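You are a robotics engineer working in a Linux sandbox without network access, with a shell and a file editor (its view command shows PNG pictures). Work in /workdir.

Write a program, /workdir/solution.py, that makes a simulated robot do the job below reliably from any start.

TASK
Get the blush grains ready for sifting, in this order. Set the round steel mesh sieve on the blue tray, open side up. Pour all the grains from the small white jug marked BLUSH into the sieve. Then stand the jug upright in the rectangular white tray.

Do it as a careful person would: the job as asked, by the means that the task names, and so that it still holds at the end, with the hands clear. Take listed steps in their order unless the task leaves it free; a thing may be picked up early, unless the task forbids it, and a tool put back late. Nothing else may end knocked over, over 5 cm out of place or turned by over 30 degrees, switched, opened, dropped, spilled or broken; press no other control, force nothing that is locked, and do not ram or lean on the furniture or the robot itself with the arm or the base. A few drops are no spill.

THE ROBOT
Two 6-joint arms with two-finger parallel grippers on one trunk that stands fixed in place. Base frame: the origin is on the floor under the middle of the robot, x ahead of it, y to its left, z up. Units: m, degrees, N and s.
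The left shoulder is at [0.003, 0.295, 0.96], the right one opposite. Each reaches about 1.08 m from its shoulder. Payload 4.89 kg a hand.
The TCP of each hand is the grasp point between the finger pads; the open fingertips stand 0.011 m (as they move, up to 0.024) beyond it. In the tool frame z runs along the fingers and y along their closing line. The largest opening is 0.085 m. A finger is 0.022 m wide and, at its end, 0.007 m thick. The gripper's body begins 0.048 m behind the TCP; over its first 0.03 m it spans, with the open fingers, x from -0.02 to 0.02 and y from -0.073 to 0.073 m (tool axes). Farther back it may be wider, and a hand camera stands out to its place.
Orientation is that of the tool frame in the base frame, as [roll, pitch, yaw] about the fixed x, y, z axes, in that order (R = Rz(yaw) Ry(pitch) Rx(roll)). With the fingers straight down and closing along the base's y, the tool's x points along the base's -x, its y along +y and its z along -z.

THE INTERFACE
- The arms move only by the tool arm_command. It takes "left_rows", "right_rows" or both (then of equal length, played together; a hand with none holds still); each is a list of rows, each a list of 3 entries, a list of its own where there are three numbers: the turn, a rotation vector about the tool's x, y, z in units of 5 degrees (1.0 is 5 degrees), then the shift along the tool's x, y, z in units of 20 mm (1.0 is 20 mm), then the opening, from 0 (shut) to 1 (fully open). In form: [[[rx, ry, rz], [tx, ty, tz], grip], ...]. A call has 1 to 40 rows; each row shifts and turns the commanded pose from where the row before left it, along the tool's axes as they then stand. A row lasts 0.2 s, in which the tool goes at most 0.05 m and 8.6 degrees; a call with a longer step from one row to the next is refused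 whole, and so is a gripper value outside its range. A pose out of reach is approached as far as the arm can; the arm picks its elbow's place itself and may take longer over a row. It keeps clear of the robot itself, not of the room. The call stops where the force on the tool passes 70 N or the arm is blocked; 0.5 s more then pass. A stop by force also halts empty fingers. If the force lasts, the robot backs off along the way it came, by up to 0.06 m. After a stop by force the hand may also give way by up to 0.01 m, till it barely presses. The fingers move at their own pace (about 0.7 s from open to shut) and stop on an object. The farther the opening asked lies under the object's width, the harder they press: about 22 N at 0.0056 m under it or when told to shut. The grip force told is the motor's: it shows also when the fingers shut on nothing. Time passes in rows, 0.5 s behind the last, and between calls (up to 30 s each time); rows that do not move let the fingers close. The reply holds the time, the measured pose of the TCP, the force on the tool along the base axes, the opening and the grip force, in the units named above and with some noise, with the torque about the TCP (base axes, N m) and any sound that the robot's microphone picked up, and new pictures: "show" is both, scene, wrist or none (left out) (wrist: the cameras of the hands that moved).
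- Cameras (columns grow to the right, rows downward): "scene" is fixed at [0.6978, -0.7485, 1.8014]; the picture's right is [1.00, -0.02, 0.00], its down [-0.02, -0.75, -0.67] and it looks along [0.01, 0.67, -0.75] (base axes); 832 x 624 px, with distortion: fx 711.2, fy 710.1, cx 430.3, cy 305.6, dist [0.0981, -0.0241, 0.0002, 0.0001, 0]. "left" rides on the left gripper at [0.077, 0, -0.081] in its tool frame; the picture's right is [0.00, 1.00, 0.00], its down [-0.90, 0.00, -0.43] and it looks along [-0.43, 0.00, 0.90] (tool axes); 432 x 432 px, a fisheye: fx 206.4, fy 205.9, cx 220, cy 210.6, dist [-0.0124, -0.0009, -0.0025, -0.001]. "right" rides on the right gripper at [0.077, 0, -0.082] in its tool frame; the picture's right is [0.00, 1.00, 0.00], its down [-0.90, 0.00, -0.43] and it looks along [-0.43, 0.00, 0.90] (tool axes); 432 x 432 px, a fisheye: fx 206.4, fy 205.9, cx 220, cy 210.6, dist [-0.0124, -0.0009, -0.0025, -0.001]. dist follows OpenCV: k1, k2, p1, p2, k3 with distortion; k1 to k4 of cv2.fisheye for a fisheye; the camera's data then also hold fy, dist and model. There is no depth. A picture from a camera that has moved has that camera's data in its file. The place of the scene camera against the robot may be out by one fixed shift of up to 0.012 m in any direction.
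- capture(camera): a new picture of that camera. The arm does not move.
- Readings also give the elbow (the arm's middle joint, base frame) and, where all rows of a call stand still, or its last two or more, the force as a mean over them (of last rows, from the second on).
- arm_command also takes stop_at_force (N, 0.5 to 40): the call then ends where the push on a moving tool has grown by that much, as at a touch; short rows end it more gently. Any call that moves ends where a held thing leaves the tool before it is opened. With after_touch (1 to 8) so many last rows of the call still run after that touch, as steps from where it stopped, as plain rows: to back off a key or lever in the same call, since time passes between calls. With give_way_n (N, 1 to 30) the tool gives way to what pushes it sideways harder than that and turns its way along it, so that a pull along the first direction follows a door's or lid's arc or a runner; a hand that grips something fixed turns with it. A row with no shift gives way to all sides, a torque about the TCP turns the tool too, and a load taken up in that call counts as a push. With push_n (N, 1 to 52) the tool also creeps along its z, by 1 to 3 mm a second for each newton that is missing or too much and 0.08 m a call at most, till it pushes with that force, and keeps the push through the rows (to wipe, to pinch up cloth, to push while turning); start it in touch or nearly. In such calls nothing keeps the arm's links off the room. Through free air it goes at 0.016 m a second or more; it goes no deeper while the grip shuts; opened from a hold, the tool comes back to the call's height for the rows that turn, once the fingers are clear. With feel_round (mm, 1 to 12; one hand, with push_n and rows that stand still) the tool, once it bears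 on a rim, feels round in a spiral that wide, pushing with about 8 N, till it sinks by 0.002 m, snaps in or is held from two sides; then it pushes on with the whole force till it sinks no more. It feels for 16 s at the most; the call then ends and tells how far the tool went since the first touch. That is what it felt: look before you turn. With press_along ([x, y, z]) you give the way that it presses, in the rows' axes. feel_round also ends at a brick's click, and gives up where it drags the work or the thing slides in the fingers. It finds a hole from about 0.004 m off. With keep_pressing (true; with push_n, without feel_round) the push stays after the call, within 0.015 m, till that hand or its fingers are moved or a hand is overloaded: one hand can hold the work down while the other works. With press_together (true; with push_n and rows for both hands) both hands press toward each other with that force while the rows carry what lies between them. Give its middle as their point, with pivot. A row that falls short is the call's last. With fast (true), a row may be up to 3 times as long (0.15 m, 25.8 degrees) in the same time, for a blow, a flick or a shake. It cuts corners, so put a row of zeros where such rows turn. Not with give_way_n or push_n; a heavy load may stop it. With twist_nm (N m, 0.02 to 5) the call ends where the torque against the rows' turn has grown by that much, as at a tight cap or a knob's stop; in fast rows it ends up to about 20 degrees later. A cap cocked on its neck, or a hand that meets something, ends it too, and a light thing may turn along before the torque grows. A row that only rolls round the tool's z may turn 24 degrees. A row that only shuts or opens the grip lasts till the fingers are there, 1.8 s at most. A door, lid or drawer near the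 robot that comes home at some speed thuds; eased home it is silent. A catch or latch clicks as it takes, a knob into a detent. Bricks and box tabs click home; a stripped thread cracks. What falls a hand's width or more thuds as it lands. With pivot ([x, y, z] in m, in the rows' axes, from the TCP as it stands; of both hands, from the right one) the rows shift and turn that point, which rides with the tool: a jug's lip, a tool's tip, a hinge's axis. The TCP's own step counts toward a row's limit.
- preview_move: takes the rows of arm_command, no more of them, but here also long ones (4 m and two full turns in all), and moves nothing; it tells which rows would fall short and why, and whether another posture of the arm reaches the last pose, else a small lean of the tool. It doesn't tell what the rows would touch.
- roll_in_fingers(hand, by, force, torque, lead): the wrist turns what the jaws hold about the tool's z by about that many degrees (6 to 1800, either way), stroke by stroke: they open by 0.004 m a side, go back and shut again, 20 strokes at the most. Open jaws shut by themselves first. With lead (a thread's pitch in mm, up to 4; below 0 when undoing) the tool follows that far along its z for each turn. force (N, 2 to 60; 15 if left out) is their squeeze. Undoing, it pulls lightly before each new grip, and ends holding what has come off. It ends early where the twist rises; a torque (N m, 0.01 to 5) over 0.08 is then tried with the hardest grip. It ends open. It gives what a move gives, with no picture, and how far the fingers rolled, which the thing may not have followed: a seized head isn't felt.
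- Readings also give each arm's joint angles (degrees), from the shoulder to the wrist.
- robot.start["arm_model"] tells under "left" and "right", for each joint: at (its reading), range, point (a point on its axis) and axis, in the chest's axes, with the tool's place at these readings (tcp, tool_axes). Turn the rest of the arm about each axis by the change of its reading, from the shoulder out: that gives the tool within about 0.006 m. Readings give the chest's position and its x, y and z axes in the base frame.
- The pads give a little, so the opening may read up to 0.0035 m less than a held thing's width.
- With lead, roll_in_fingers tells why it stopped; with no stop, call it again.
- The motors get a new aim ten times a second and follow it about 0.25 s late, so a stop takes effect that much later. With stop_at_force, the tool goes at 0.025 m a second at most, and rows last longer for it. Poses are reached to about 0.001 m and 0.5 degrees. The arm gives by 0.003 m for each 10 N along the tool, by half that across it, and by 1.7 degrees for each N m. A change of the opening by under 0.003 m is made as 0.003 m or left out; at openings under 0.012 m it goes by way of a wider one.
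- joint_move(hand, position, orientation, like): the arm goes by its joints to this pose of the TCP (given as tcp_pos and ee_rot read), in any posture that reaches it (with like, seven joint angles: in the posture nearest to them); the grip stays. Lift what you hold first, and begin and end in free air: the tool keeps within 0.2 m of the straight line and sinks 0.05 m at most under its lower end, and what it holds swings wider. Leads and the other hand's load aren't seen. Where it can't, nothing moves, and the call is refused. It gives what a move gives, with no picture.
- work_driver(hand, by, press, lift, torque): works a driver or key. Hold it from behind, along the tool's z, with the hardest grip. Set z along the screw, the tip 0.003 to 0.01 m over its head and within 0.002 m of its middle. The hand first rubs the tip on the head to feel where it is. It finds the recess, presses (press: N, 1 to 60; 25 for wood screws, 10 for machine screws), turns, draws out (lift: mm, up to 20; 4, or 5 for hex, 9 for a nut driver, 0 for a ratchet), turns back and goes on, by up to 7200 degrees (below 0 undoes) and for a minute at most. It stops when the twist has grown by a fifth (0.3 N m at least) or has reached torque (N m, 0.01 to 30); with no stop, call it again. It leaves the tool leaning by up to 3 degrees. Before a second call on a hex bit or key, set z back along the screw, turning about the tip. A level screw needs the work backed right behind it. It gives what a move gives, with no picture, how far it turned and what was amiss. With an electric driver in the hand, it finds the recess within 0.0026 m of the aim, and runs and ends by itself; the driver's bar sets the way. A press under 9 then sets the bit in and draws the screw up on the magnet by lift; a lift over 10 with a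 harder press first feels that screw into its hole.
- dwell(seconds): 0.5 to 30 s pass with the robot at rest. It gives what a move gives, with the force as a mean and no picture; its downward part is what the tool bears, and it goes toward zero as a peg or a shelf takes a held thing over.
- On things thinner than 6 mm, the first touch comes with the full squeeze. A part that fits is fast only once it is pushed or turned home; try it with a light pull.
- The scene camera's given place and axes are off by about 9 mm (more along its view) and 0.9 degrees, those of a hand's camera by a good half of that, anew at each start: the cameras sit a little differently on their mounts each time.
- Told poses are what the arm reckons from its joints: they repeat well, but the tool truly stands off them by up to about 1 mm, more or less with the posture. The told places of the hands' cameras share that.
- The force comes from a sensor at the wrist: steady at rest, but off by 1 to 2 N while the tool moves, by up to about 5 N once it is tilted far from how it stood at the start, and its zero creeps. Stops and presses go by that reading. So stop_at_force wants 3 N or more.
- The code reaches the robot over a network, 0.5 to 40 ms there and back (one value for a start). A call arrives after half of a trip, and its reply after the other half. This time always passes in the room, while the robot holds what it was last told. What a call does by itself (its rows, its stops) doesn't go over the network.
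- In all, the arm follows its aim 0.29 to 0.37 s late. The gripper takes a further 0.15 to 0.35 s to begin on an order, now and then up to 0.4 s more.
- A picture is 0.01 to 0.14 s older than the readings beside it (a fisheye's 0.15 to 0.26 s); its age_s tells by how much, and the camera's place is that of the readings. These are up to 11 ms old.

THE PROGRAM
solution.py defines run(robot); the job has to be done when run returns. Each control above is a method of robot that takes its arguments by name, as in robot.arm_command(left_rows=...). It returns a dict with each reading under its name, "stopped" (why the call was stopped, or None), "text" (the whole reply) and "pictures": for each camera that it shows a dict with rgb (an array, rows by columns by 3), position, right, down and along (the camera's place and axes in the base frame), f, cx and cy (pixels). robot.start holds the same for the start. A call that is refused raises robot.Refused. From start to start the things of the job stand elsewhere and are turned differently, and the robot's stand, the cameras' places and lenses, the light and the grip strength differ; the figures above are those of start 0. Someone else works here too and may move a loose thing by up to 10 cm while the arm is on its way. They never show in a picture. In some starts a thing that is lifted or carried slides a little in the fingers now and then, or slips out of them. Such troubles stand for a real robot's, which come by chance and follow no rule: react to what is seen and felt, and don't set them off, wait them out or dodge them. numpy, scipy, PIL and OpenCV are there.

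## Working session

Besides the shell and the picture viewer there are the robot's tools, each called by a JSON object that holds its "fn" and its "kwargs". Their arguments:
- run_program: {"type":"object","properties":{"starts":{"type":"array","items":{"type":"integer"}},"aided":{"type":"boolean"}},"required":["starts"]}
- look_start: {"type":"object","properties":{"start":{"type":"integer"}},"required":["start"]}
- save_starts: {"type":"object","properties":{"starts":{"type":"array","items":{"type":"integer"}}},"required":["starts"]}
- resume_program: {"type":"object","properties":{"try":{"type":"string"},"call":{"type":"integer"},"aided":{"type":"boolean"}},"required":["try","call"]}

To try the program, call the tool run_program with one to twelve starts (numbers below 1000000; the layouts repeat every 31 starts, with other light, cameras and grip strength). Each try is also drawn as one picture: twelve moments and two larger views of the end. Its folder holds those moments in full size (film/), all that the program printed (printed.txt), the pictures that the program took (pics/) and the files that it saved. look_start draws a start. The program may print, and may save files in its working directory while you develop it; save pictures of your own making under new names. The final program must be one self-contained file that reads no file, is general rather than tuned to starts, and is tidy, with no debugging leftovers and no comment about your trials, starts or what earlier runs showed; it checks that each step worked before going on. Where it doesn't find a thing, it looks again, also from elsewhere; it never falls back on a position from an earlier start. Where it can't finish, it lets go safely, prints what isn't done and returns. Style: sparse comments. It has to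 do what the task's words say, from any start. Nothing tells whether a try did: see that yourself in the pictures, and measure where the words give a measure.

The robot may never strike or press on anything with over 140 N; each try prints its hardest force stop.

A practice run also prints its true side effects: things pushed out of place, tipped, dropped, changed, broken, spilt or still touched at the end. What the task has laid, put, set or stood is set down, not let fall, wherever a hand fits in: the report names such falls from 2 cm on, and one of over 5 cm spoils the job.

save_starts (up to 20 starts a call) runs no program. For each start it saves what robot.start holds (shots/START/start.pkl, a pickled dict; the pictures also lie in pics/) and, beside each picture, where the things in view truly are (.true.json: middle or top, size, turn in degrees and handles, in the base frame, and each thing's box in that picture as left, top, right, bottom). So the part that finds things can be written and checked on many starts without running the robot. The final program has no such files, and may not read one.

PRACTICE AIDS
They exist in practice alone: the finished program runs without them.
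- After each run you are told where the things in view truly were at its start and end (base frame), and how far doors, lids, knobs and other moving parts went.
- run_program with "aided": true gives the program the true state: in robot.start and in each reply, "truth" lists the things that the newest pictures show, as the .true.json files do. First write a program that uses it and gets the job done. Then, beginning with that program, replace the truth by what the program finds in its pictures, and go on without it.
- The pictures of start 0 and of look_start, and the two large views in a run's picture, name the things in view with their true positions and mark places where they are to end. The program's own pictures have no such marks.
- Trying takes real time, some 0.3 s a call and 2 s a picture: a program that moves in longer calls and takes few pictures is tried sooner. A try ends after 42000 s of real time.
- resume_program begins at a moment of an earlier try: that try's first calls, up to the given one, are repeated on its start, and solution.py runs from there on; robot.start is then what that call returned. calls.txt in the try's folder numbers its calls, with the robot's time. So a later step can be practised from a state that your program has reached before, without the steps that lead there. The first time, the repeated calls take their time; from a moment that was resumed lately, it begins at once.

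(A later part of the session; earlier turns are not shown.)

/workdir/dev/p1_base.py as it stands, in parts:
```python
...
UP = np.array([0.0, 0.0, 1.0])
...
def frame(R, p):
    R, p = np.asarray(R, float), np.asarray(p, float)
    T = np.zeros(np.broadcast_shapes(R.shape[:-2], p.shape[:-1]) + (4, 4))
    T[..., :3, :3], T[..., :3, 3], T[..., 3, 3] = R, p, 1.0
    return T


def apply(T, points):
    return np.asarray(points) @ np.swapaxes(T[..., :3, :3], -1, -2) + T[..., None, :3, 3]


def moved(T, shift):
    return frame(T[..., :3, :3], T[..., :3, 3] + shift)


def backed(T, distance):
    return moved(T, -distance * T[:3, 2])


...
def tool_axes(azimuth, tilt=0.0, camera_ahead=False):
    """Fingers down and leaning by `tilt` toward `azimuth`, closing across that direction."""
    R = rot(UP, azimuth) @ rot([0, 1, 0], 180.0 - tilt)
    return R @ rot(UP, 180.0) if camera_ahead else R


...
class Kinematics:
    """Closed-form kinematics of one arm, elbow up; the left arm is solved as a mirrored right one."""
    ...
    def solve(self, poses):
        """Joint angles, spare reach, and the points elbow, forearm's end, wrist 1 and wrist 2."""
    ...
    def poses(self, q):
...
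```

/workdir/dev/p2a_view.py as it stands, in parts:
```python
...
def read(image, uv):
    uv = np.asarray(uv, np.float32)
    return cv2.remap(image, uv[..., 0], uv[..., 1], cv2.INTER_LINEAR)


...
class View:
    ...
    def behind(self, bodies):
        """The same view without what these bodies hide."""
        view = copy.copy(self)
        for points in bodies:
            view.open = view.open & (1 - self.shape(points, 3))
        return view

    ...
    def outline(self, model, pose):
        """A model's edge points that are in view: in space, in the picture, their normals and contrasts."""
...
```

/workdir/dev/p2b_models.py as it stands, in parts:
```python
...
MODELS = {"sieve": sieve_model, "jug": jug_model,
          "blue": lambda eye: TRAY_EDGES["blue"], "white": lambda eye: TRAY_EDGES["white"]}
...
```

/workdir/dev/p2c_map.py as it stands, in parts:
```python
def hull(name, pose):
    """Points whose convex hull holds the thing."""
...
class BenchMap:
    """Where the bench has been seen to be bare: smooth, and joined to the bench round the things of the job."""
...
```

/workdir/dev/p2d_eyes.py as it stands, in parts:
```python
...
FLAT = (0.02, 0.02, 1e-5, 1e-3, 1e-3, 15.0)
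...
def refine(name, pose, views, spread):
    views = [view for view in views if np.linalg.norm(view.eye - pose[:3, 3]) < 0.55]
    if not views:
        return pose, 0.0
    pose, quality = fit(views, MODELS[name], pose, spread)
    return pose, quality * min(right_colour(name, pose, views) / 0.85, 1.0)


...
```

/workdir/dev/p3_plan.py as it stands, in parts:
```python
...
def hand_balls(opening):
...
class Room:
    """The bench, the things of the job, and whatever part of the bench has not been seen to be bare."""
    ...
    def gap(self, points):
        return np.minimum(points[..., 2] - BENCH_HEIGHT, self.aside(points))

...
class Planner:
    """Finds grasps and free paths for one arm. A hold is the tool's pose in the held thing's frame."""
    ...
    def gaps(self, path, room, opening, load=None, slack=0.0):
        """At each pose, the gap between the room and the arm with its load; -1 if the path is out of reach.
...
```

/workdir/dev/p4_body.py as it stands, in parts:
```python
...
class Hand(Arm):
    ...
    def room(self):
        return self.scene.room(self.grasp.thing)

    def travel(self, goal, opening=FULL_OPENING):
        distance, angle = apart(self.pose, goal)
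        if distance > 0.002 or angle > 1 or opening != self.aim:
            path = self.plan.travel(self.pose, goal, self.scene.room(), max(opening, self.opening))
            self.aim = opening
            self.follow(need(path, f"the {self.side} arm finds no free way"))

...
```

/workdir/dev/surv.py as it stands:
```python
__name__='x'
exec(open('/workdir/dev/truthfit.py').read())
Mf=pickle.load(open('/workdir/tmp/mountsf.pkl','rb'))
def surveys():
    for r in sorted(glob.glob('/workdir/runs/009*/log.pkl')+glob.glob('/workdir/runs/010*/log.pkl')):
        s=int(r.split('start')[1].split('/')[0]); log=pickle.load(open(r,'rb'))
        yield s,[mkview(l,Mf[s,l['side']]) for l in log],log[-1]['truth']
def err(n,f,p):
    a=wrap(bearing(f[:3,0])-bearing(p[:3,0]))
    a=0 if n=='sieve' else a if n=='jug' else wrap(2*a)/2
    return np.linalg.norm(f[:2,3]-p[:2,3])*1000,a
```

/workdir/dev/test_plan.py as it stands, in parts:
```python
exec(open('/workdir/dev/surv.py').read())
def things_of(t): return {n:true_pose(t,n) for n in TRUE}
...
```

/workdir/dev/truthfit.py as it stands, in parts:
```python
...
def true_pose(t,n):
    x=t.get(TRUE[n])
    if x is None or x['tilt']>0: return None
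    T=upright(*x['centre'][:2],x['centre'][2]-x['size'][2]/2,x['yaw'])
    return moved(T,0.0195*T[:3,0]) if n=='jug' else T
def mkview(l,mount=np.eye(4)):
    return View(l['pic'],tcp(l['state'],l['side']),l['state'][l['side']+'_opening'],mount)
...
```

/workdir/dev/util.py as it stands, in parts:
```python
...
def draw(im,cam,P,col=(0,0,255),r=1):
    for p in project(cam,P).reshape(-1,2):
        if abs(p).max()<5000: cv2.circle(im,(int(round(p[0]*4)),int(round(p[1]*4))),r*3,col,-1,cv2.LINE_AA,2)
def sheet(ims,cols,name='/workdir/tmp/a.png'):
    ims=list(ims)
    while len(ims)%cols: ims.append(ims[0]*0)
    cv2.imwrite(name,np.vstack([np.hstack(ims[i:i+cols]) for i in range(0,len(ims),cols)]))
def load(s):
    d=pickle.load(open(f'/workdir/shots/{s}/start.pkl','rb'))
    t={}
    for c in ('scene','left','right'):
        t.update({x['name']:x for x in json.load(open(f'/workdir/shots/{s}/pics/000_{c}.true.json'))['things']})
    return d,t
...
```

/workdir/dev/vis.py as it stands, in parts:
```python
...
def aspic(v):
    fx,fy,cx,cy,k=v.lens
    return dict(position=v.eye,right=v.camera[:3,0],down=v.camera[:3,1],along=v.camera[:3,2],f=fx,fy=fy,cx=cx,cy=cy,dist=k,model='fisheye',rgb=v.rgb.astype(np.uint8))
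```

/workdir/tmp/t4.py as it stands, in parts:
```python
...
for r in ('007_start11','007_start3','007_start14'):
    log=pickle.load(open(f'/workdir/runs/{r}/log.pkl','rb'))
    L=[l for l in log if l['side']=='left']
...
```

{"fn": "run_program", "kwargs": {"starts": [1,2,10], "aided": true}}

```text
start 1: the program ran to its end; ended at 335 s after 117 calls; force stops 0; side effects: none; picture: runs/011_start1/film.png
truly, at the start (base frame, m): test sieve middle [0.782, -0.341, 0.905], turned 42.0 degrees; catch tray middle [0.736, -0.039, 0.905], turned 0.0 degrees; blush jug middle [0.582, 0.268, 0.92], turned 70.0 degrees; tray middle [1.062, 0.203, 0.9], turned 2.0 degrees
truly, at the end (base frame, m): test sieve middle [0.729, -0.046, 0.955], turned 50.0 degrees; catch tray middle [0.732, -0.041, 0.905], turned 0.0 degrees; blush jug middle [1.061, 0.203, 0.924], turned -16.0 degrees; tray middle [1.062, 0.203, 0.9], turned 2.0 degrees; beaker middle [0.582, 0.42, 0.925], turned -171.0 degrees; weighing dish middle [0.62, 0.61, 0.89], turned -180.0 degrees; bench brush middle [0.75, -0.55, 0.919], turned -175.0 degrees
truly, parts that move: stirrer plate stir dial turns from 0 (shut) to 180 (open) degrees: 0 at the start, 0 to 0 on the way, 0 at the end; stirrer plate heat dial turns from 270 (shut) to 0 (open) degrees: 270 at the start, 270 to 270 on the way, 270 at the end; lab balance side door slides from 0 (shut) to 108 (open) mm: 0 at the start, 0 to 0 on the way, 0 at the end; lab balance tare button slides from 0 (shut) to 2 (open) mm: -0 at the start, -0 to -0 on the way, -0 at the end
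Done.

start 2: the program ran to its end; ended at 412 s after 133 calls; force stops 0; side effects: none; picture: runs/011_start2/film.png
truly, at the start (base frame, m): test sieve middle [0.643, -0.299, 0.905], turned -75.0 degrees; catch tray middle [0.721, 0.01, 0.905], turned 135.0 degrees; blush jug middle [0.849, 0.294, 0.92], turned -172.0 degrees; tray middle [1.055, 0.098, 0.9], turned 83.0 degrees; beaker middle [0.723, 0.47, 0.925], turned -171.0 degrees
truly, at the end (base frame, m): test sieve middle [0.72, 0.01, 0.955], turned -64.0 degrees; catch tray middle [0.721, 0.01, 0.905], turned 135.0 degrees; blush jug middle [1.029, 0.108, 0.924], turned -67.0 degrees; tray middle [1.055, 0.098, 0.9], turned 83.0 degrees; weighing dish middle [0.62, 0.66, 0.89], turned -180.0 degrees; bench brush middle [0.75, -0.5, 0.919], turned -175.0 degrees; beaker middle [0.723, 0.47, 0.925], turned -171.0 degrees
truly, parts that move: stirrer plate stir dial turns from 0 (shut) to 180 (open) degrees: 0 at the start, 0 to 0 on the way, 0 at the end; stirrer plate heat dial turns from 270 (shut) to 0 (open) degrees: 270 at the start, 270 to 270 on the way, 270 at the end; lab balance side door slides from 0 (shut) to 108 (open) mm: 0 at the start, 0 to 0 on the way, 0 at the end; lab balance tare button slides from 0 (shut) to 2 (open) mm: -0 at the start, -0 to -0 on the way, -0 at the end
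Trouble: the left arm finds no free way
Trouble: the jug isn't seen
Done.

start 10: the program ran to its end; ended at 312 s after 110 calls; force stops 0; side effects: none; picture: runs/011_start10/film.png
truly, at the start (base frame, m): test sieve middle [0.665, -0.195, 0.905], turned 70.0 degrees; catch tray middle [0.673, 0.04, 0.905], turned -178.0 degrees; blush jug middle [0.667, 0.208, 0.92], turned -94.0 degrees; tray middle [0.915, 0.156, 0.9], turned 63.0 degrees
truly, at the end (base frame, m): test sieve middle [0.673, 0.042, 0.955], turned 62.0 degrees; catch tray middle [0.673, 0.04, 0.905], turned -178.0 degrees; blush jug middle [0.915, 0.157, 0.924], turned 2.0 degrees; tray middle [0.915, 0.156, 0.9], turned 63.0 degrees; beaker middle [0.601, 0.47, 0.925], turned -171.0 degrees
truly, parts that move: stirrer plate stir dial turns from 0 (shut) to 180 (open) degrees: 0 at the start, 0 to 0 on the way, 0 at the end; stirrer plate heat dial turns from 270 (shut) to 0 (open) degrees: 270 at the start, 270 to 270 on the way, 270 at the end
Trouble: the right arm stopped in row 8 (right hand): the held thing left the tool; the commanded pose is now the measured one
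Done.
```

```bash
cd /workdir && for s in 1 2; do echo == $s; cut -c1-170 runs/011_start$s/trace.txt; done
```

```text
== 1
[0] SURVEY cpu 0
[48]   #5 search sieve x6 q 0.53 at [0.782, -0.341, 0.88] lean 0 | err [0.0, 0.0, -0.0] yaw 0 truelean 0
[48]   #5 search jug x6 q 0.44 at [0.589, 0.289, 0.88] lean 0 | err [0.0, 2.0, 0.0] yaw 0 truelean 0
[48]   #5 search blue x6 q 0.59 at [0.736, -0.039, 0.88] lean 0 | err [0.0, -0.0, -0.0] yaw 1 truelean 0
[48]   #5 search white x6 q 0.59 at [1.063, 0.205, 0.88] lean 0 | err [1.0, 2.0, -0.0] yaw 0 truelean 0
[48] take right sieve0.08 open 0.0851
[63]   #6 search sieve x1 q 0.62 at [0.782, -0.339, 0.88] lean 0 | err [0.0, 2.0, 0.0] yaw 0 truelean 0
[69]   #7 in hand sieve q 0.49 moved [0.014, 6.008] at [0.778, -0.325, 0.882] lean 2 | err [2.0, -0.0, 2.0] yaw 0 truelean 0
[72]   #8 in hand sieve q 0.56 moved [0.001, 0.765] at [0.778, -0.325, 0.961] lean 3 | err [2.0, 1.0, 3.0] yaw 0 truelean 1
[72] set_down right  open 0.0028
[76]   #9 in hand sieve q 0.56 moved [0.001, 1.299] at [0.736, -0.039, 0.954] lean 1 | err [2.0, 0.0, 1.0] yaw 0 truelean 2
[76]   #9 search blue x1 q 0.42 at [0.712, -0.013, 0.88] lean 0 | err [-24.0, 26.0, 0.0] yaw -89 truelean 0 BAD
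[78]   #10 in hand sieve q 0.57 moved [0.002, 1.479] at [0.713, -0.013, 0.953] lean 1 | err [3.0, 1.0, 0.0] yaw 0 truelean 1
[78]   #10 search blue x1 q 0.75 at [0.712, -0.013, 0.88] lean 0 | err [-24.0, 26.0, -0.0] yaw -89 truelean 0 BAD
[82] STOP stopped in row 10 (right hand): the force on the tool changed by as much as was asked; the
[82]   lowered True [-0.0, -1.0, -0.0] F [0.4, 0.5, -1.0]
[82] release right  open 0.0028
[86] SURVEY cpu 14
[132]   #16 search sieve x6 q 0.62 at [0.71, -0.016, 0.928] lean 25 | err [-1.0, 1.0, -0.0] yaw 0 truelean 25
[132]   #16 search jug x6 q 0.46 at [0.589, 0.288, 0.88] lean 0 | err [0.0, 2.0, -0.0] yaw 0 truelean 0
[132]   #16 search blue x6 q 0.65 at [0.734, -0.038, 0.88] lean 0 | err [-1.0, 1.0, -0.0] yaw 0 truelean 0
[132]   #16 search white x6 q 0.60 at [1.063, 0.205, 0.88] lean 0 | err [1.0, 2.0, -0.0] yaw 0 truelean 0
[132] take right sieve0.08 open 0.0851
[149]   #17 search sieve x1 q 0.77 at [0.71, -0.017, 0.929] lean 25 | err [-1.0, 1.0, 1.0] yaw 0 truelean 25
[156]   #18 in hand sieve q 0.47 moved [0.004, 2.365] at [0.711, -0.015, 0.926] lean 22 | err [3.0, 4.0, -2.0] yaw 0 truelean 25
[158]   #19 in hand sieve q 0.61 moved [0.002, 2.016] at [0.71, -0.016, 1.003] lean 23 | err [4.0, 6.0, -1.0] yaw 0 truelean 25
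[158] set_down right  open 0.0028
[160]   #20 in hand sieve q 0.57 moved [0.0, 0.316] at [0.734, -0.038, 0.954] lean 0 | err [3.0, 5.0, -2.0] yaw 0 truelean 3
[160]   #20 search blue x1 q 0.81 at [0.733, -0.042, 0.88] lean 0 | err [1.0, -1.0, -0.0] yaw 0 truelean 0
[164] STOP stopped in row 9 (right hand): the force on the tool changed by as much as was asked; the 
[164]   lowered True [0.0, -0.0, 3.0] F [0.4, 1.0, -1.0]
[164] release right  open 0.0028
[169] SURVEY cpu 29
[213]   #26 search sieve x6 q 0.72 at [0.73, -0.046, 0.93] lean 0 | err [1.0, 0.0, 0.0] yaw 0 truelean 0
[213]   #26 search jug x6 q 0.46 at [0.589, 0.289, 0.88] lean 0 | err [0.0, 2.0, -0.0] yaw 0 truelean 0
[213]   #26 search blue x6 q 0.53 at [0.733, -0.04, 0.88] lean 0 | err [1.0, 1.0, -0.0] yaw 1 truelean 0
[213]   #26 search white x6 q 0.59 at [1.062, 0.205, 0.88] lean 0 | err [0.0, 2.0, -0.0] yaw 0 truelean 0
[213] take left jug0.125 open 0.0851
[229]   #27 search jug x1 q 0.73 at [0.589, 0.288, 0.88] lean 0 | err [0.0, 2.0, 0.0] yaw 0 truelean 0
[235]   #28 in hand jug q 0.77 moved [0.001, 0.835] at [0.589, 0.289, 0.88] lean 1 | err [0.0, 2.0, -0.0] yaw 1 truelean 0
[238]   #29 in hand jug q 0.77 moved [0.0, 0.173] at [0.588, 0.289, 1.006] lean 1 | err [-0.0, 2.0, -1.0] yaw 1 truelean 0
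[238] pour left  open 0.0115
[246]   #30 in hand jug q 0.69 moved [0.001, 1.312] at [0.646, -0.111, 1.031] lean 60 | err [1.0, 1.0, 0.0] yaw -2 truelean 61
[246]   #30 search sieve x1 q 0.81 at [0.73, -0.046, 0.93] lean 0 | err [1.0, 0.0, 0.0] yaw 0 truelean 0
[266]   #31 in hand jug q 0.74 moved [0.004, 3.025] at [0.792, -0.123, 1.029] lean 58 | err [0.0, -0.0, -2.0] yaw -1 truelean 61
[266]   grains 0.000
[266] set_down left  open 0.0115
[279]   #32 in hand jug q 0.51 moved [0.003, 2.039] at [1.079, 0.199, 0.96] lean 2 | err [2.0, 2.0, -0.0] yaw -1 truelean 3
[279]   #32 search white x1 q 0.80 at [1.064, 0.206, 0.88] lean 0 | err [2.0, 3.0, -0.0] yaw 0 truelean 0
[284] STOP stopped in row 11 (left hand): the force on the tool changed by as much as was asked; the 
[284]   lowered True [-0.0, -1.0, -1.0] F [1.1, -1.5, -0.5]
[284] release left  open 0.0115
[289] SURVEY cpu 42
[336]   #38 search sieve x6 q 0.70 at [0.729, -0.046, 0.93] lean 0 | err [0.0, 0.0, 0.0] yaw 0 truelean 0
[336]   #38 search jug x6 q 0.33 at [1.082, 0.2, 0.884] lean 0 | err [2.0, 2.0, 0.0] yaw -0 truelean 0
[336]   #38 search blue x6 q 0.54 at [0.733, -0.041, 0.88] lean 0 | err [1.0, 0.0, -0.0] yaw 1 truelean 0
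[336]   #38 search white x6 q 0.63 at [1.062, 0.205, 0.88] lean 0 | err [0.0, 2.0, -0.0] yaw 0 truelean 0
[336]   grains 0.103
[336] END cpu 53
== 2
[0] SURVEY cpu 0
[47]   #5 search sieve x6 q 0.57 at [0.642, -0.297, 0.88] lean 0 | err [-1.0, 2.0, -0.0] yaw 0 truelean 0
[47]   #5 search jug x6 q 0.52 at [0.826, 0.289, 0.88] lean 0 | err [-3.0, -2.0, 0.0] yaw 1 truelean 0
[47]   #5 search blue x6 q 0.55 at [0.721, 0.012, 0.88] lean 0 | err [-0.0, 2.0, 0.0] yaw -0 truelean 0
[47]   #5 search white x6 q 0.53 at [1.057, 0.098, 0.88] lean 0 | err [2.0, -0.0, 0.0] yaw -0 truelean 0
[47] take right sieve0.08 open 0.0853
[62]   #6 search sieve x1 q 0.55 at [0.643, -0.297, 0.88] lean 0 | err [0.0, 2.0, 0.0] yaw 0 truelean 0
[69]   #7 in hand sieve q 0.55 moved [0.007, 3.544] at [0.642, -0.289, 0.88] lean 1 | err [3.0, -2.0, -0.0] yaw 0 truelean 0
[71]   #8 in hand sieve q 0.62 moved [0.005, 2.668] at [0.639, -0.287, 0.96] lean 1 | err [2.0, -1.0, 2.0] yaw 0 truelean 1
[71] set_down right  open 0.0035
[76]   #9 in hand sieve q 0.69 moved [0.008, 3.238] at [0.722, 0.014, 0.947] lean 3 | err [2.0, 1.0, 1.0] yaw 0 truelean 2
[76]   #9 search blue x1 q 0.80 at [0.722, 0.011, 0.88] lean 0 | err [1.0, 1.0, 0.0] yaw 0 truelean 0
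[80] STOP stopped in row 10 (right hand): the force on the tool changed by as much as was asked; the
[80]   lowered True [-1.0, 1.0, 3.0] F [0.1, 0.0, -1.8]
[80] release right  open 0.0029
[84] SURVEY cpu 14
[129]   #15 search sieve x6 q 0.54 at [0.72, 0.012, 0.93] lean 0 | err [0.0, 2.0, 0.0] yaw 0 truelean 0
[129]   #15 search jug x6 q 0.56 at [0.827, 0.289, 0.88] lean 0 | err [-3.0, -1.0, 0.0] yaw 2 truelean 0
[129]   #15 search blue x6 q 0.47 at [0.721, 0.012, 0.88] lean 0 | err [0.0, 2.0, -0.0] yaw 0 truelean 0
[129]   #15 search white x6 q 0.54 at [1.056, 0.099, 0.88] lean 0 | err [1.0, 1.0, -0.0] yaw 0 truelean 0
[129] take left jug0.04 open 0.0853
[144]   #16 search jug x1 q 0.68 at [0.828, 0.291, 0.88] lean 0 | err [-2.0, -1.0, 0.0] yaw -1 truelean 0
[150]   #17 in hand jug q 0.44 moved [0.001, 1.114] at [0.827, 0.29, 0.879] lean 1 | err [-1.0, 1.0, -1.0] yaw 0 truelean 0
[152]   #18 in hand jug q 0.45 moved [0.001, 0.328] at [0.826, 0.29, 0.92] lean 1 | err [-2.0, -1.0, 0.0] yaw 0 truelean 0
[152] set_down left  open 0.0592
[161]   #19 in hand jug q 0.25 moved [0.006, 1.595] at [0.8, 0.291, 0.914] lean 1 | err [-0.0, 1.0, -6.0] yaw -0 truelean 1
[165] STOP stopped in row 10 (left hand): the force on the tool changed by as much as was asked; the 
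[165]   lowered True [-0.0, -0.0, 1.0] F [0.0, -0.3, 0.3]
[165] release left  open 0.0592
[169] SURVEY cpu 26
[216]   #25 search sieve x6 q 0.54 at [0.719, 0.012, 0.93] lean 0 | err [-1.0, 2.0, 0.0] yaw 0 truelean 0
[216]   #25 search jug x6 q 0.55 at [0.8, 0.288, 0.88] lean 0 | err [0.0, -2.0, -0.0] yaw 1 truelean 0
[216]   #25 search blue x6 q 0.47 at [0.72, 0.01, 0.88] lean 0 | err [-1.0, 0.0, 0.0] yaw 1 truelean 0
[216]   #25 search white x6 q 0.53 at [1.058, 0.098, 0.88] lean 0 | err [3.0, 0.0, 0.0] yaw -0 truelean 0
[216] take left jug0.125 open 0.0847
[240]   #26 search jug x1 q 0.76 at [0.801, 0.29, 0.88] lean 0 | err [2.0, 0.0, 0.0] yaw 1 truelean 0
[246]   #27 in hand jug q 0.78 moved [0.001, 0.402] at [0.801, 0.29, 0.88] lean 0 | err [1.0, -0.0, -0.0] yaw -0 truelean 0
[250]   #28 in hand jug q 0.78 moved [0.001, 0.311] at [0.801, 0.29, 1.005] lean 0 | err [1.0, -0.0, 0.0] yaw -0 truelean 0
[250] pour left  open 0.0116
[270]   #29 in hand jug q 0.59 moved [0.024, 15.261] at [0.643, -0.083, 1.044] lean 75 | err [-0.0, 2.0, -0.0] yaw -2 truelean 75
[270]   #29 search sieve x1 q 0.83 at [0.721, 0.01, 0.93] lean 0 | err [1.0, 0.0, -0.0] yaw 0 truelean 0
[288]   #30 in hand jug q 0.72 moved [0.001, 0.446] at [0.672, -0.077, 1.031] lean 59 | err [0.0, 1.0, -0.0] yaw -2 truelean 59
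[288]   grains 0.000
[288] set_down left  open 0.0116
[301]   #31 in hand jug q 0.67 moved [0.002, 1.703] at [0.979, 0.106, 1.006] lean 2 | err [1.0, -1.0, -0.0] yaw -0 truelean 1
[301]   #31 search white x1 q 0.64 at [1.058, 0.098, 0.88] lean 0 | err [3.0, -0.0, 0.0] yaw -0 truelean 0
[309] STOP stopped in row 10 (left hand): the force on the tool changed by as much as was asked; the 
[309]   lowered True [-0.0, 0.0, -1.0] F [0.1, 1.0, 0.0]
[309] release left  open 0.0116
[313] SURVEY cpu 45
[313] TROUBLE the left arm finds no free way
[313] let_go left  open 0.0336
[315] let_go right  open 0.0853
[315] SURVEY cpu 45
[363]   #37 search sieve x6 q 0.55 at [0.719, 0.009, 0.93] lean 0 | err [-1.0, -1.0, 0.0] yaw 0 truelean 0
[363]   #37 search jug x6 q 0.30 at [1.042, 0.087, 0.88] lean 0 | err [5.0, -3.0, -4.0] yaw -1 truelean 0
[363] TROUBLE the jug isn't seen
[363] let_go left  open 0.0853
[363] let_go right  open 0.0853
[363] SURVEY cpu 53
[412]   #43 search sieve x6 q 0.59 at [0.719, 0.011, 0.93] lean 0 | err [-1.0, 1.0, 0.0] yaw 0 truelean 0
[412]   #43 search jug x6 q 0.37 at [1.039, 0.088, 0.887] lean 1 | err [2.0, -2.0, 3.0] yaw 0 truelean 0
[412]   #43 search blue x6 q 0.55 at [0.72, 0.011, 0.88] lean 0 | err [-1.0, 1.0, 0.0] yaw 1 truelean 0
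[412]   #43 search white x6 q 0.58 at [1.057, 0.097, 0.88] lean 0 | err [2.0, -1.0, 0.0] yaw -0 truelean 0
[412]   grains 0.095
[412] END cpu 65
```

View /workdir/runs/011_start2/film.png

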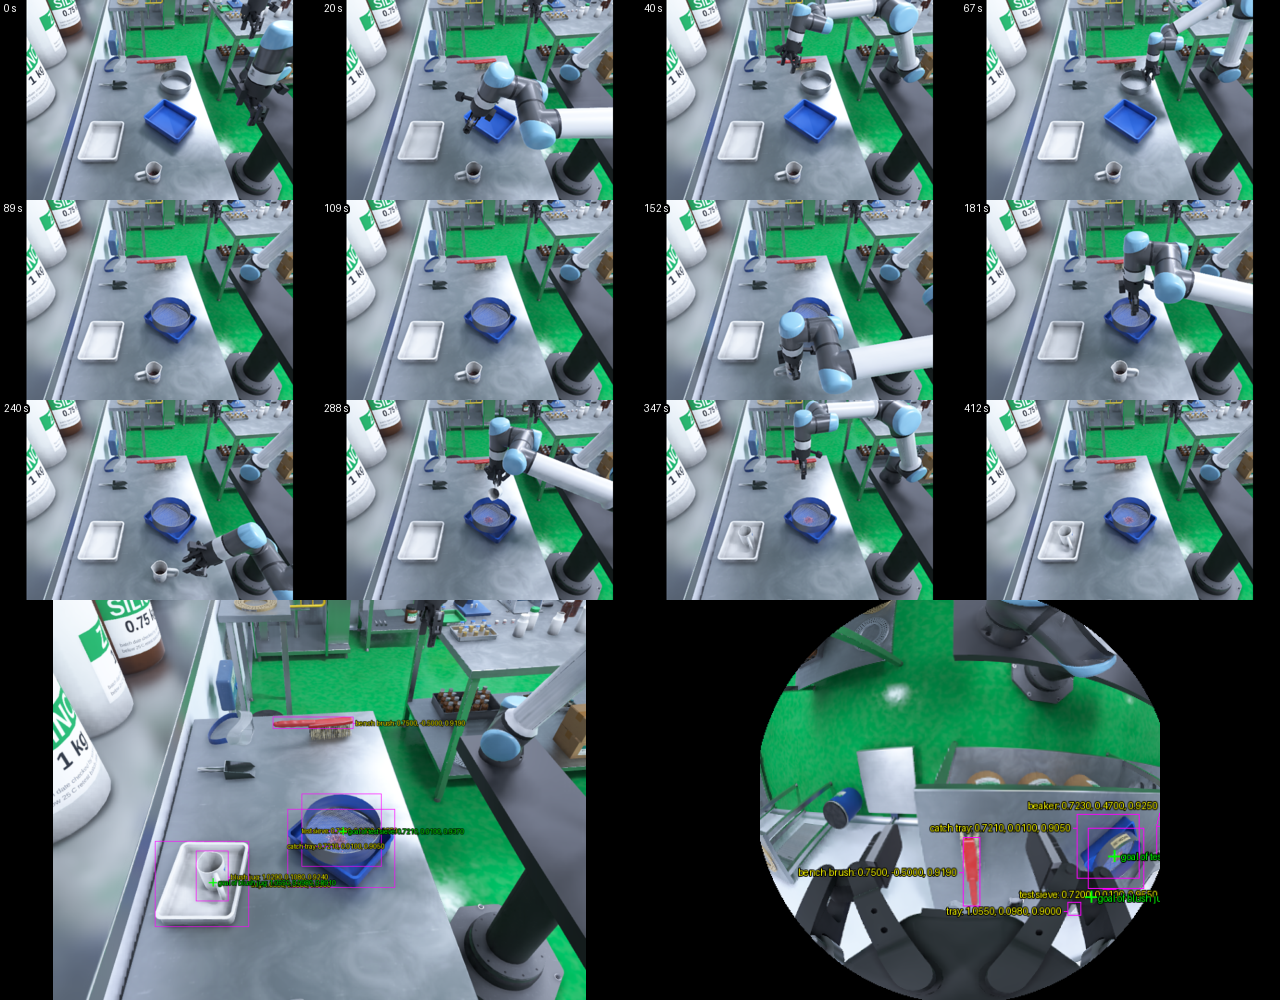

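```bash
cd /workdir && cat > dev/logs.py <<'EOF'
exec(open('/workdir/dev/surv.py').read())
def getlog(r): return pickle.load(open(f'/workdir/runs/{r}/log.pkl','rb'))
def view_of(l): return mkview(l,l['mount'])
def shown(l,items=(),scale=1.0,label=''):
    v=view_of(l); im=np.ascontiguousarray(v.rgb[:,:,::-1].astype(np.uint8))
    for n,P,col,*vv in items:
        w=vv[0] if vv else v
        pts=w.outline(MODELS[n],P)[0]
        if len(pts): draw(im,aspic(v),pts,col)
    cv2.putText(im,label,(4,16),0,0.5,(0,255,255),1)
    return cv2.resize(im,None,fx=scale,fy=scale,interpolation=cv2.INTER_CUBIC) if scale!=1 else im
EOF
cat > tmp/t7.py <<'EOF'
exec(open('/workdir/dev/logs.py').read())
A=getlog('011_start1'); B=getlog('011_start2'); ims=[]
for log,k in ((A,8),(A,9),(B,9)):
    l=log[k]; P=true_pose(l['truth'],'blue'); v=view_of(l); S=v.tool@np.linalg.inv(l['hold']); m=v.behind([hull('sieve',S)])
    print(k,len(m.outline(MODELS['blue'],P)[0]),refine('blue',P,[m],FLAT)[1])
    ims.append(shown(l,[('blue',P,(0,255,0),m)],1.2,f'{k}'))
for log,k in ((B,19),(B,34),(A,35)):
    l=log[k]; ims.append(shown(l,[],1.2,f'{k}'))
sheet(ims,3)
EOF
python3 tmp/t7.py
```

```text
8 0 0.0
9 30 0.4102304045897868
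9 54 0.7989490149466906
```

View /workdir/tmp/a.png

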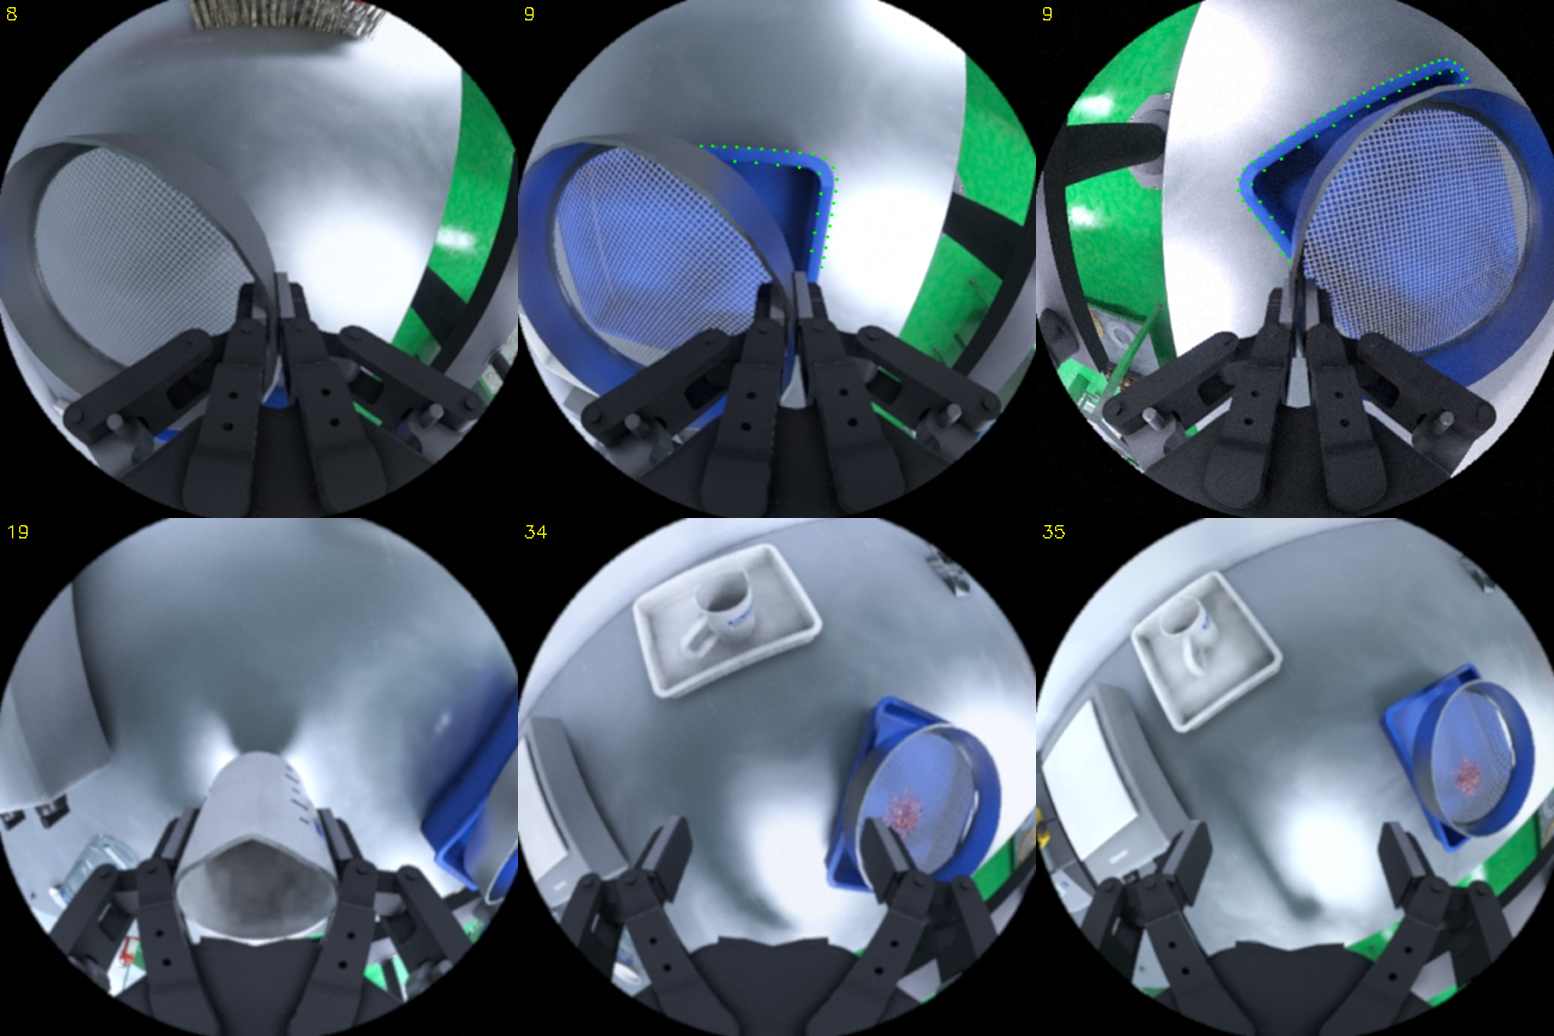

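```bash
cd /workdir && cat > tmp/t8.py <<'EOF'
exec(open('/workdir/dev/logs.py').read())
B=getlog('011_start2'); d,_=load(2)
m=BenchMap([view_of(l) for l in B[20:26]],B[26]['things'])
l=B[31]; th=dict(l['things']); th['jug']=true_pose(B[-1]['truth'],'jug'); A=backed(th['jug']@l['hold'],0.07)
P=Planner(Kinematics(d,'left')); room=Room(th,m); goal=frame(tool_axes(0), P.kin.shoulder + P.kin.mirror * [0.33, -0.1, 0.25])
print(A[:3,3],P.kin.solve(A[None])[:2])
old=Planner.roomy
def spy(self,path,room,opening,load=None):
    g=self.gaps(path,room,opening,load,slack=2.5); print(len(path),(g[:14]*1000).round(0),g.min().round(3)); return old(self,path,room,opening,load)
Planner.roomy=spy
print(P.travel(A,goal,room,0.085) is not None)
print(P.travel(A,goal,room,0.034) is not None)
im=np.clip(m.distance*2000+100,0,255).astype(np.uint8); cv2.imwrite('tmp/a.png',cv2.resize(im[::-1,::-1],None,fx=2,fy=2))
EOF
python3 tmp/t8.py; cut -c1-170 runs/011_start10/trace.txt | grep -v "search \(blue\|white\) x6"
```

```text
[0.98954772 0.19726748 0.98672935] (array([[ -6.26562347,  59.61427998,  43.23438183, 125.59930771,
         38.72171633, 118.93288568]]), array([0.05736187]))
25 [  8.  -8. -22.  -8.  11.  21.  35.  28.  17.   7.  12.  27.  21.  35.] -0.022
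49 [8. 8. 8. 8. 8. 8. 8. 8. 8. 8. 8. 8. 8. 8.] -0.018
49 [  8.  -8. -23.  -9.  10.  19.  34.  28.  16.   6.   9.  23.  17.  32.] -0.023
73 [8. 8. 8. 8. 8. 8. 8. 8. 8. 8. 8. 8. 8. 8.] -0.018
49 [ 8.  4. -1. -5. -4.  7. 22. 38. 46. 51. 64. 78. 86. 98.] -0.005
73 [  8.   6.   4.   2.  -1.  -3.  -5.  -7.  -9. -11. -14. -16. -18. -20.] -0.026
73 [ 8.  4. -1. -5. -4.  7. 22. 38. 46. 51. 64. 78. 86. 98.] -0.005
73 [8. 8. 8. 8. 8. 8. 8. 8. 8. 8. 8. 8. 8. 8.] -0.005
97 [8. 8. 8. 8. 8. 8. 8. 8. 8. 8. 8. 8. 8. 8.] -0.005
97 [  8.   6.   4.   2.  -1.  -3.  -5.  -7.  -9. -11. -14. -16. -18. -20.] -0.026
False
25 [  8.  -8. -22.  -8.  11.  21.  35.  28.  17.   7.  12.  27.  21.  35.] -0.022
49 [8. 8. 8. 8. 8. 8. 8. 8. 8. 8. 8. 8. 8. 8.] -0.018
49 [  8.  -8. -23.  -9.  10.  19.  34.  28.  16.   6.   9.  23.  17.  32.] -0.023
73 [8. 8. 8. 8. 8. 8. 8. 8. 8. 8. 8. 8. 8. 8.] -0.018
49 [ 8.  4. -1. -5. -4.  7. 22. 38. 46. 51. 64. 78. 86. 98.] -0.005
73 [  8.   6.   4.   2.  -1.  -3.  -5.  -7.  -9. -11. -14. -16. -18. -20.] -0.026
73 [ 8.  4. -1. -5. -4.  7. 22. 38. 46. 51. 64. 78. 86. 98.] -0.005
73 [8. 8. 8. 8. 8. 8. 8. 8. 8. 8. 8. 8. 8. 8.] -0.005
97 [8. 8. 8. 8. 8. 8. 8. 8. 8. 8. 8. 8. 8. 8.] -0.005
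97 [  8.   6.   4.   2.  -1.  -3.  -5.  -7.  -9. -11. -14. -16. -18. -20.] -0.026
False
[0] SURVEY cpu 0
[48]   #5 search sieve x6 q 0.62 at [0.664, -0.194, 0.88] lean 0 | err [-1.0, 1.0, -0.0] yaw 0 truelean 0
[48]   #5 search jug x6 q 0.56 at [0.664, 0.189, 0.88] lean 0 | err [-2.0, 0.0, -0.0] yaw 1 truelean 0
[48] take right sieve0.08 open 0.0851
[61]   #6 search sieve x1 q 0.62 at [0.696, -0.243, 0.88] lean 0 | err [-1.0, 2.0, 0.0] yaw 0 truelean 0
[63]   #7 search sieve x1 q 0.64 at [0.696, -0.245, 0.88] lean 0 | err [-1.0, 0.0, 0.0] yaw 0 truelean 0
[69]   #8 in hand sieve q 0.48 moved [0.015, 8.323] at [0.699, -0.26, 0.878] lean 1 | err [2.0, -1.0, -2.0] yaw 0 truelean 0
[71] STOP stopped in row 8 (right hand): the held thing left the tool; the commanded pose is now the
[71] TROUBLE the right arm stopped in row 8 (right hand): the held thing left the tool; the commanded pose is now the measu
[71] let_go left  open 0.0851
[71] let_go right  open 0.0
[73] SURVEY cpu 12
[117]   #14 search sieve x6 q 0.55 at [0.687, -0.256, 0.88] lean 0 | err [-2.0, 2.0, -0.0] yaw 0 truelean 0
[117]   #14 search jug x6 q 0.53 at [0.663, 0.189, 0.88] lean 0 | err [-2.0, 0.0, -0.0] yaw 1 truelean 0
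[117] take right sieve0.08 open 0.0851
[130]   #15 search sieve x1 q 0.53 at [0.689, -0.258, 0.88] lean 0 | err [-0.0, 0.0, 0.0] yaw 0 truelean 0
[137]   #16 in hand sieve q 0.61 moved [0.004, 1.023] at [0.686, -0.259, 0.881] lean 1 | err [0.0, 0.0, 1.0] yaw 0 truelean 0
[139]   #17 in hand sieve q 0.71 moved [0.001, 1.01] at [0.685, -0.26, 0.959] lean 2 | err [-0.0, -1.0, 1.0] yaw 0 truelean 1
[139] set_down right  open 0.0027
[143]   #18 in hand sieve q 0.76 moved [0.001, 1.561] at [0.672, 0.041, 0.955] lean 0 | err [0.0, -0.0, 1.0] yaw 0 truelean 1
[143]   #18 search blue x1 q 0.48 at [0.673, 0.04, 0.88] lean 0 | err [-0.0, 0.0, -0.0] yaw 0 truelean 0
[148] STOP stopped in row 9 (right hand): the force on the tool changed by as much as was asked; the 
[148]   lowered True [-0.0, 0.0, 2.0] F [0.3, 0.0, -2.8]
[148] release right  open 0.0027
[152] SURVEY cpu 23
[197]   #24 search sieve x6 q 0.68 at [0.671, 0.042, 0.93] lean 0 | err [-2.0, -0.0, 0.0] yaw 0 truelean 0
[197]   #24 search jug x6 q 0.48 at [0.663, 0.188, 0.88] lean 0 | err [-3.0, -0.0, -0.0] yaw 0 truelean 0
[197] take left jug0.125 open 0.0851
[211]   #25 search jug x1 q 0.74 at [0.664, 0.188, 0.88] lean 0 | err [-2.0, -1.0, 0.0] yaw -0 truelean 0
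[217]   #26 in hand jug q 0.81 moved [0.0, 1.26] at [0.663, 0.187, 0.881] lean 1 | err [-1.0, -1.0, 0.0] yaw -0 truelean 0
[220]   #27 in hand jug q 0.77 moved [0.0, 0.337] at [0.664, 0.187, 1.005] lean 1 | err [-1.0, -0.0, 0.0] yaw 0 truelean 0
[220] pour left  open 0.0118
[226]   #28 in hand jug q 0.65 moved [0.001, 1.064] at [0.761, 0.086, 1.03] lean 59 | err [-0.0, 1.0, -0.0] yaw 2 truelean 61
[226]   #28 search sieve x1 q 0.78 at [0.673, 0.043, 0.93] lean 0 | err [-0.0, 1.0, 0.0] yaw 0 truelean 0
[243]   #29 in hand jug q 0.61 moved [0.001, 0.715] at [0.769, 0.07, 1.033] lean 61 | err [-1.0, 1.0, -0.0] yaw 2 truelean 61
[243]   grains 0.000
[243] set_down left  open 0.0118
[255]   #30 in hand jug q 0.67 moved [0.001, 0.571] at [0.935, 0.157, 0.92] lean 1 | err [0.0, -1.0, 1.0] yaw 1 truelean 1
[255]   #30 search white x1 q 0.80 at [0.915, 0.156, 0.88] lean 0 | err [0.0, 0.0, -0.0] yaw -0 truelean 0
[259] STOP stopped in row 10 (left hand): the force on the tool changed by as much as was asked; the 
[259]   lowered True [-0.0, -0.0, 0.0] F [0.0, 1.6, -0.6]
[259] release left  open 0.0118
[263] SURVEY cpu 34
[312]   #36 search sieve x6 q 0.65 at [0.671, 0.042, 0.93] lean 0 | err [-2.0, 0.0, 0.0] yaw 0 truelean 0
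[312]   #36 search jug x6 q 0.36 at [0.936, 0.156, 0.884] lean 0 | err [1.0, -1.0, 0.0] yaw -1 truelean 0
[312]   grains 0.084
[312] END cpu 46
```

```bash
cd /workdir && cat >> tmp/t8.py <<'EOF'
Planner.roomy=old
def detail(T):
    pts=P.kin.solve(T[None])[2][0]; print('elbow,end,w1,w2',pts.round(3).tolist(),(room.gap(pts)-0.05).round(3))
    b=hand_balls(0.085); x=apply(T,b[:,:3]); g=room.gap(x)-b[:,3]; k=g.argmin(); print('ball',k,x[k].round(3),g[k].round(3))
detail(A); detail(moved(A,0.09*UP))
ready = frame(tool_axes(0), P.kin.shoulder + [0.45, 0, 0.22])
q=P.kin.solve(np.array([moved(A,0.093*UP),ready]))[0]; path=P.kin.poses(np.linspace(*q,25)); g=P.gaps(path,room,0.085); print((g*1000).round()); detail(path[g.argmin()])
EOF
python3 tmp/t8.py | tail -8
```

```text
elbow,end,w1,w2 [[0.425, 0.46, 1.175], [0.804, 0.502, 1.088], [0.819, 0.369, 1.088], [0.911, 0.379, 1.126]] [0.243 0.028 0.055 0.092]
ball 4 [1.033 0.211 0.983] 0.046
elbow,end,w1,w2 [[0.415, 0.459, 1.19], [0.804, 0.502, 1.178], [0.819, 0.369, 1.178], [0.911, 0.379, 1.216]] [0.257 0.028 0.144 0.114]
ball 13 [0.903 0.396 1.23 ] 0.104
[  8.   4.  -1.  -5.   1.  13.  18.  27.  35.  51.  56.  75.  82.  96.
  99.  99.  99. 103. 122. 127. 131. 152. 174. 196. 219.]
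elbow,end,w1,w2 [[0.378, 0.463, 1.239], [0.766, 0.515, 1.235], [0.784, 0.382, 1.235], [0.877, 0.395, 1.27]] [0.299 0.015 0.095 0.06 ]
ball 13 [0.87  0.41  1.285] 0.049
```

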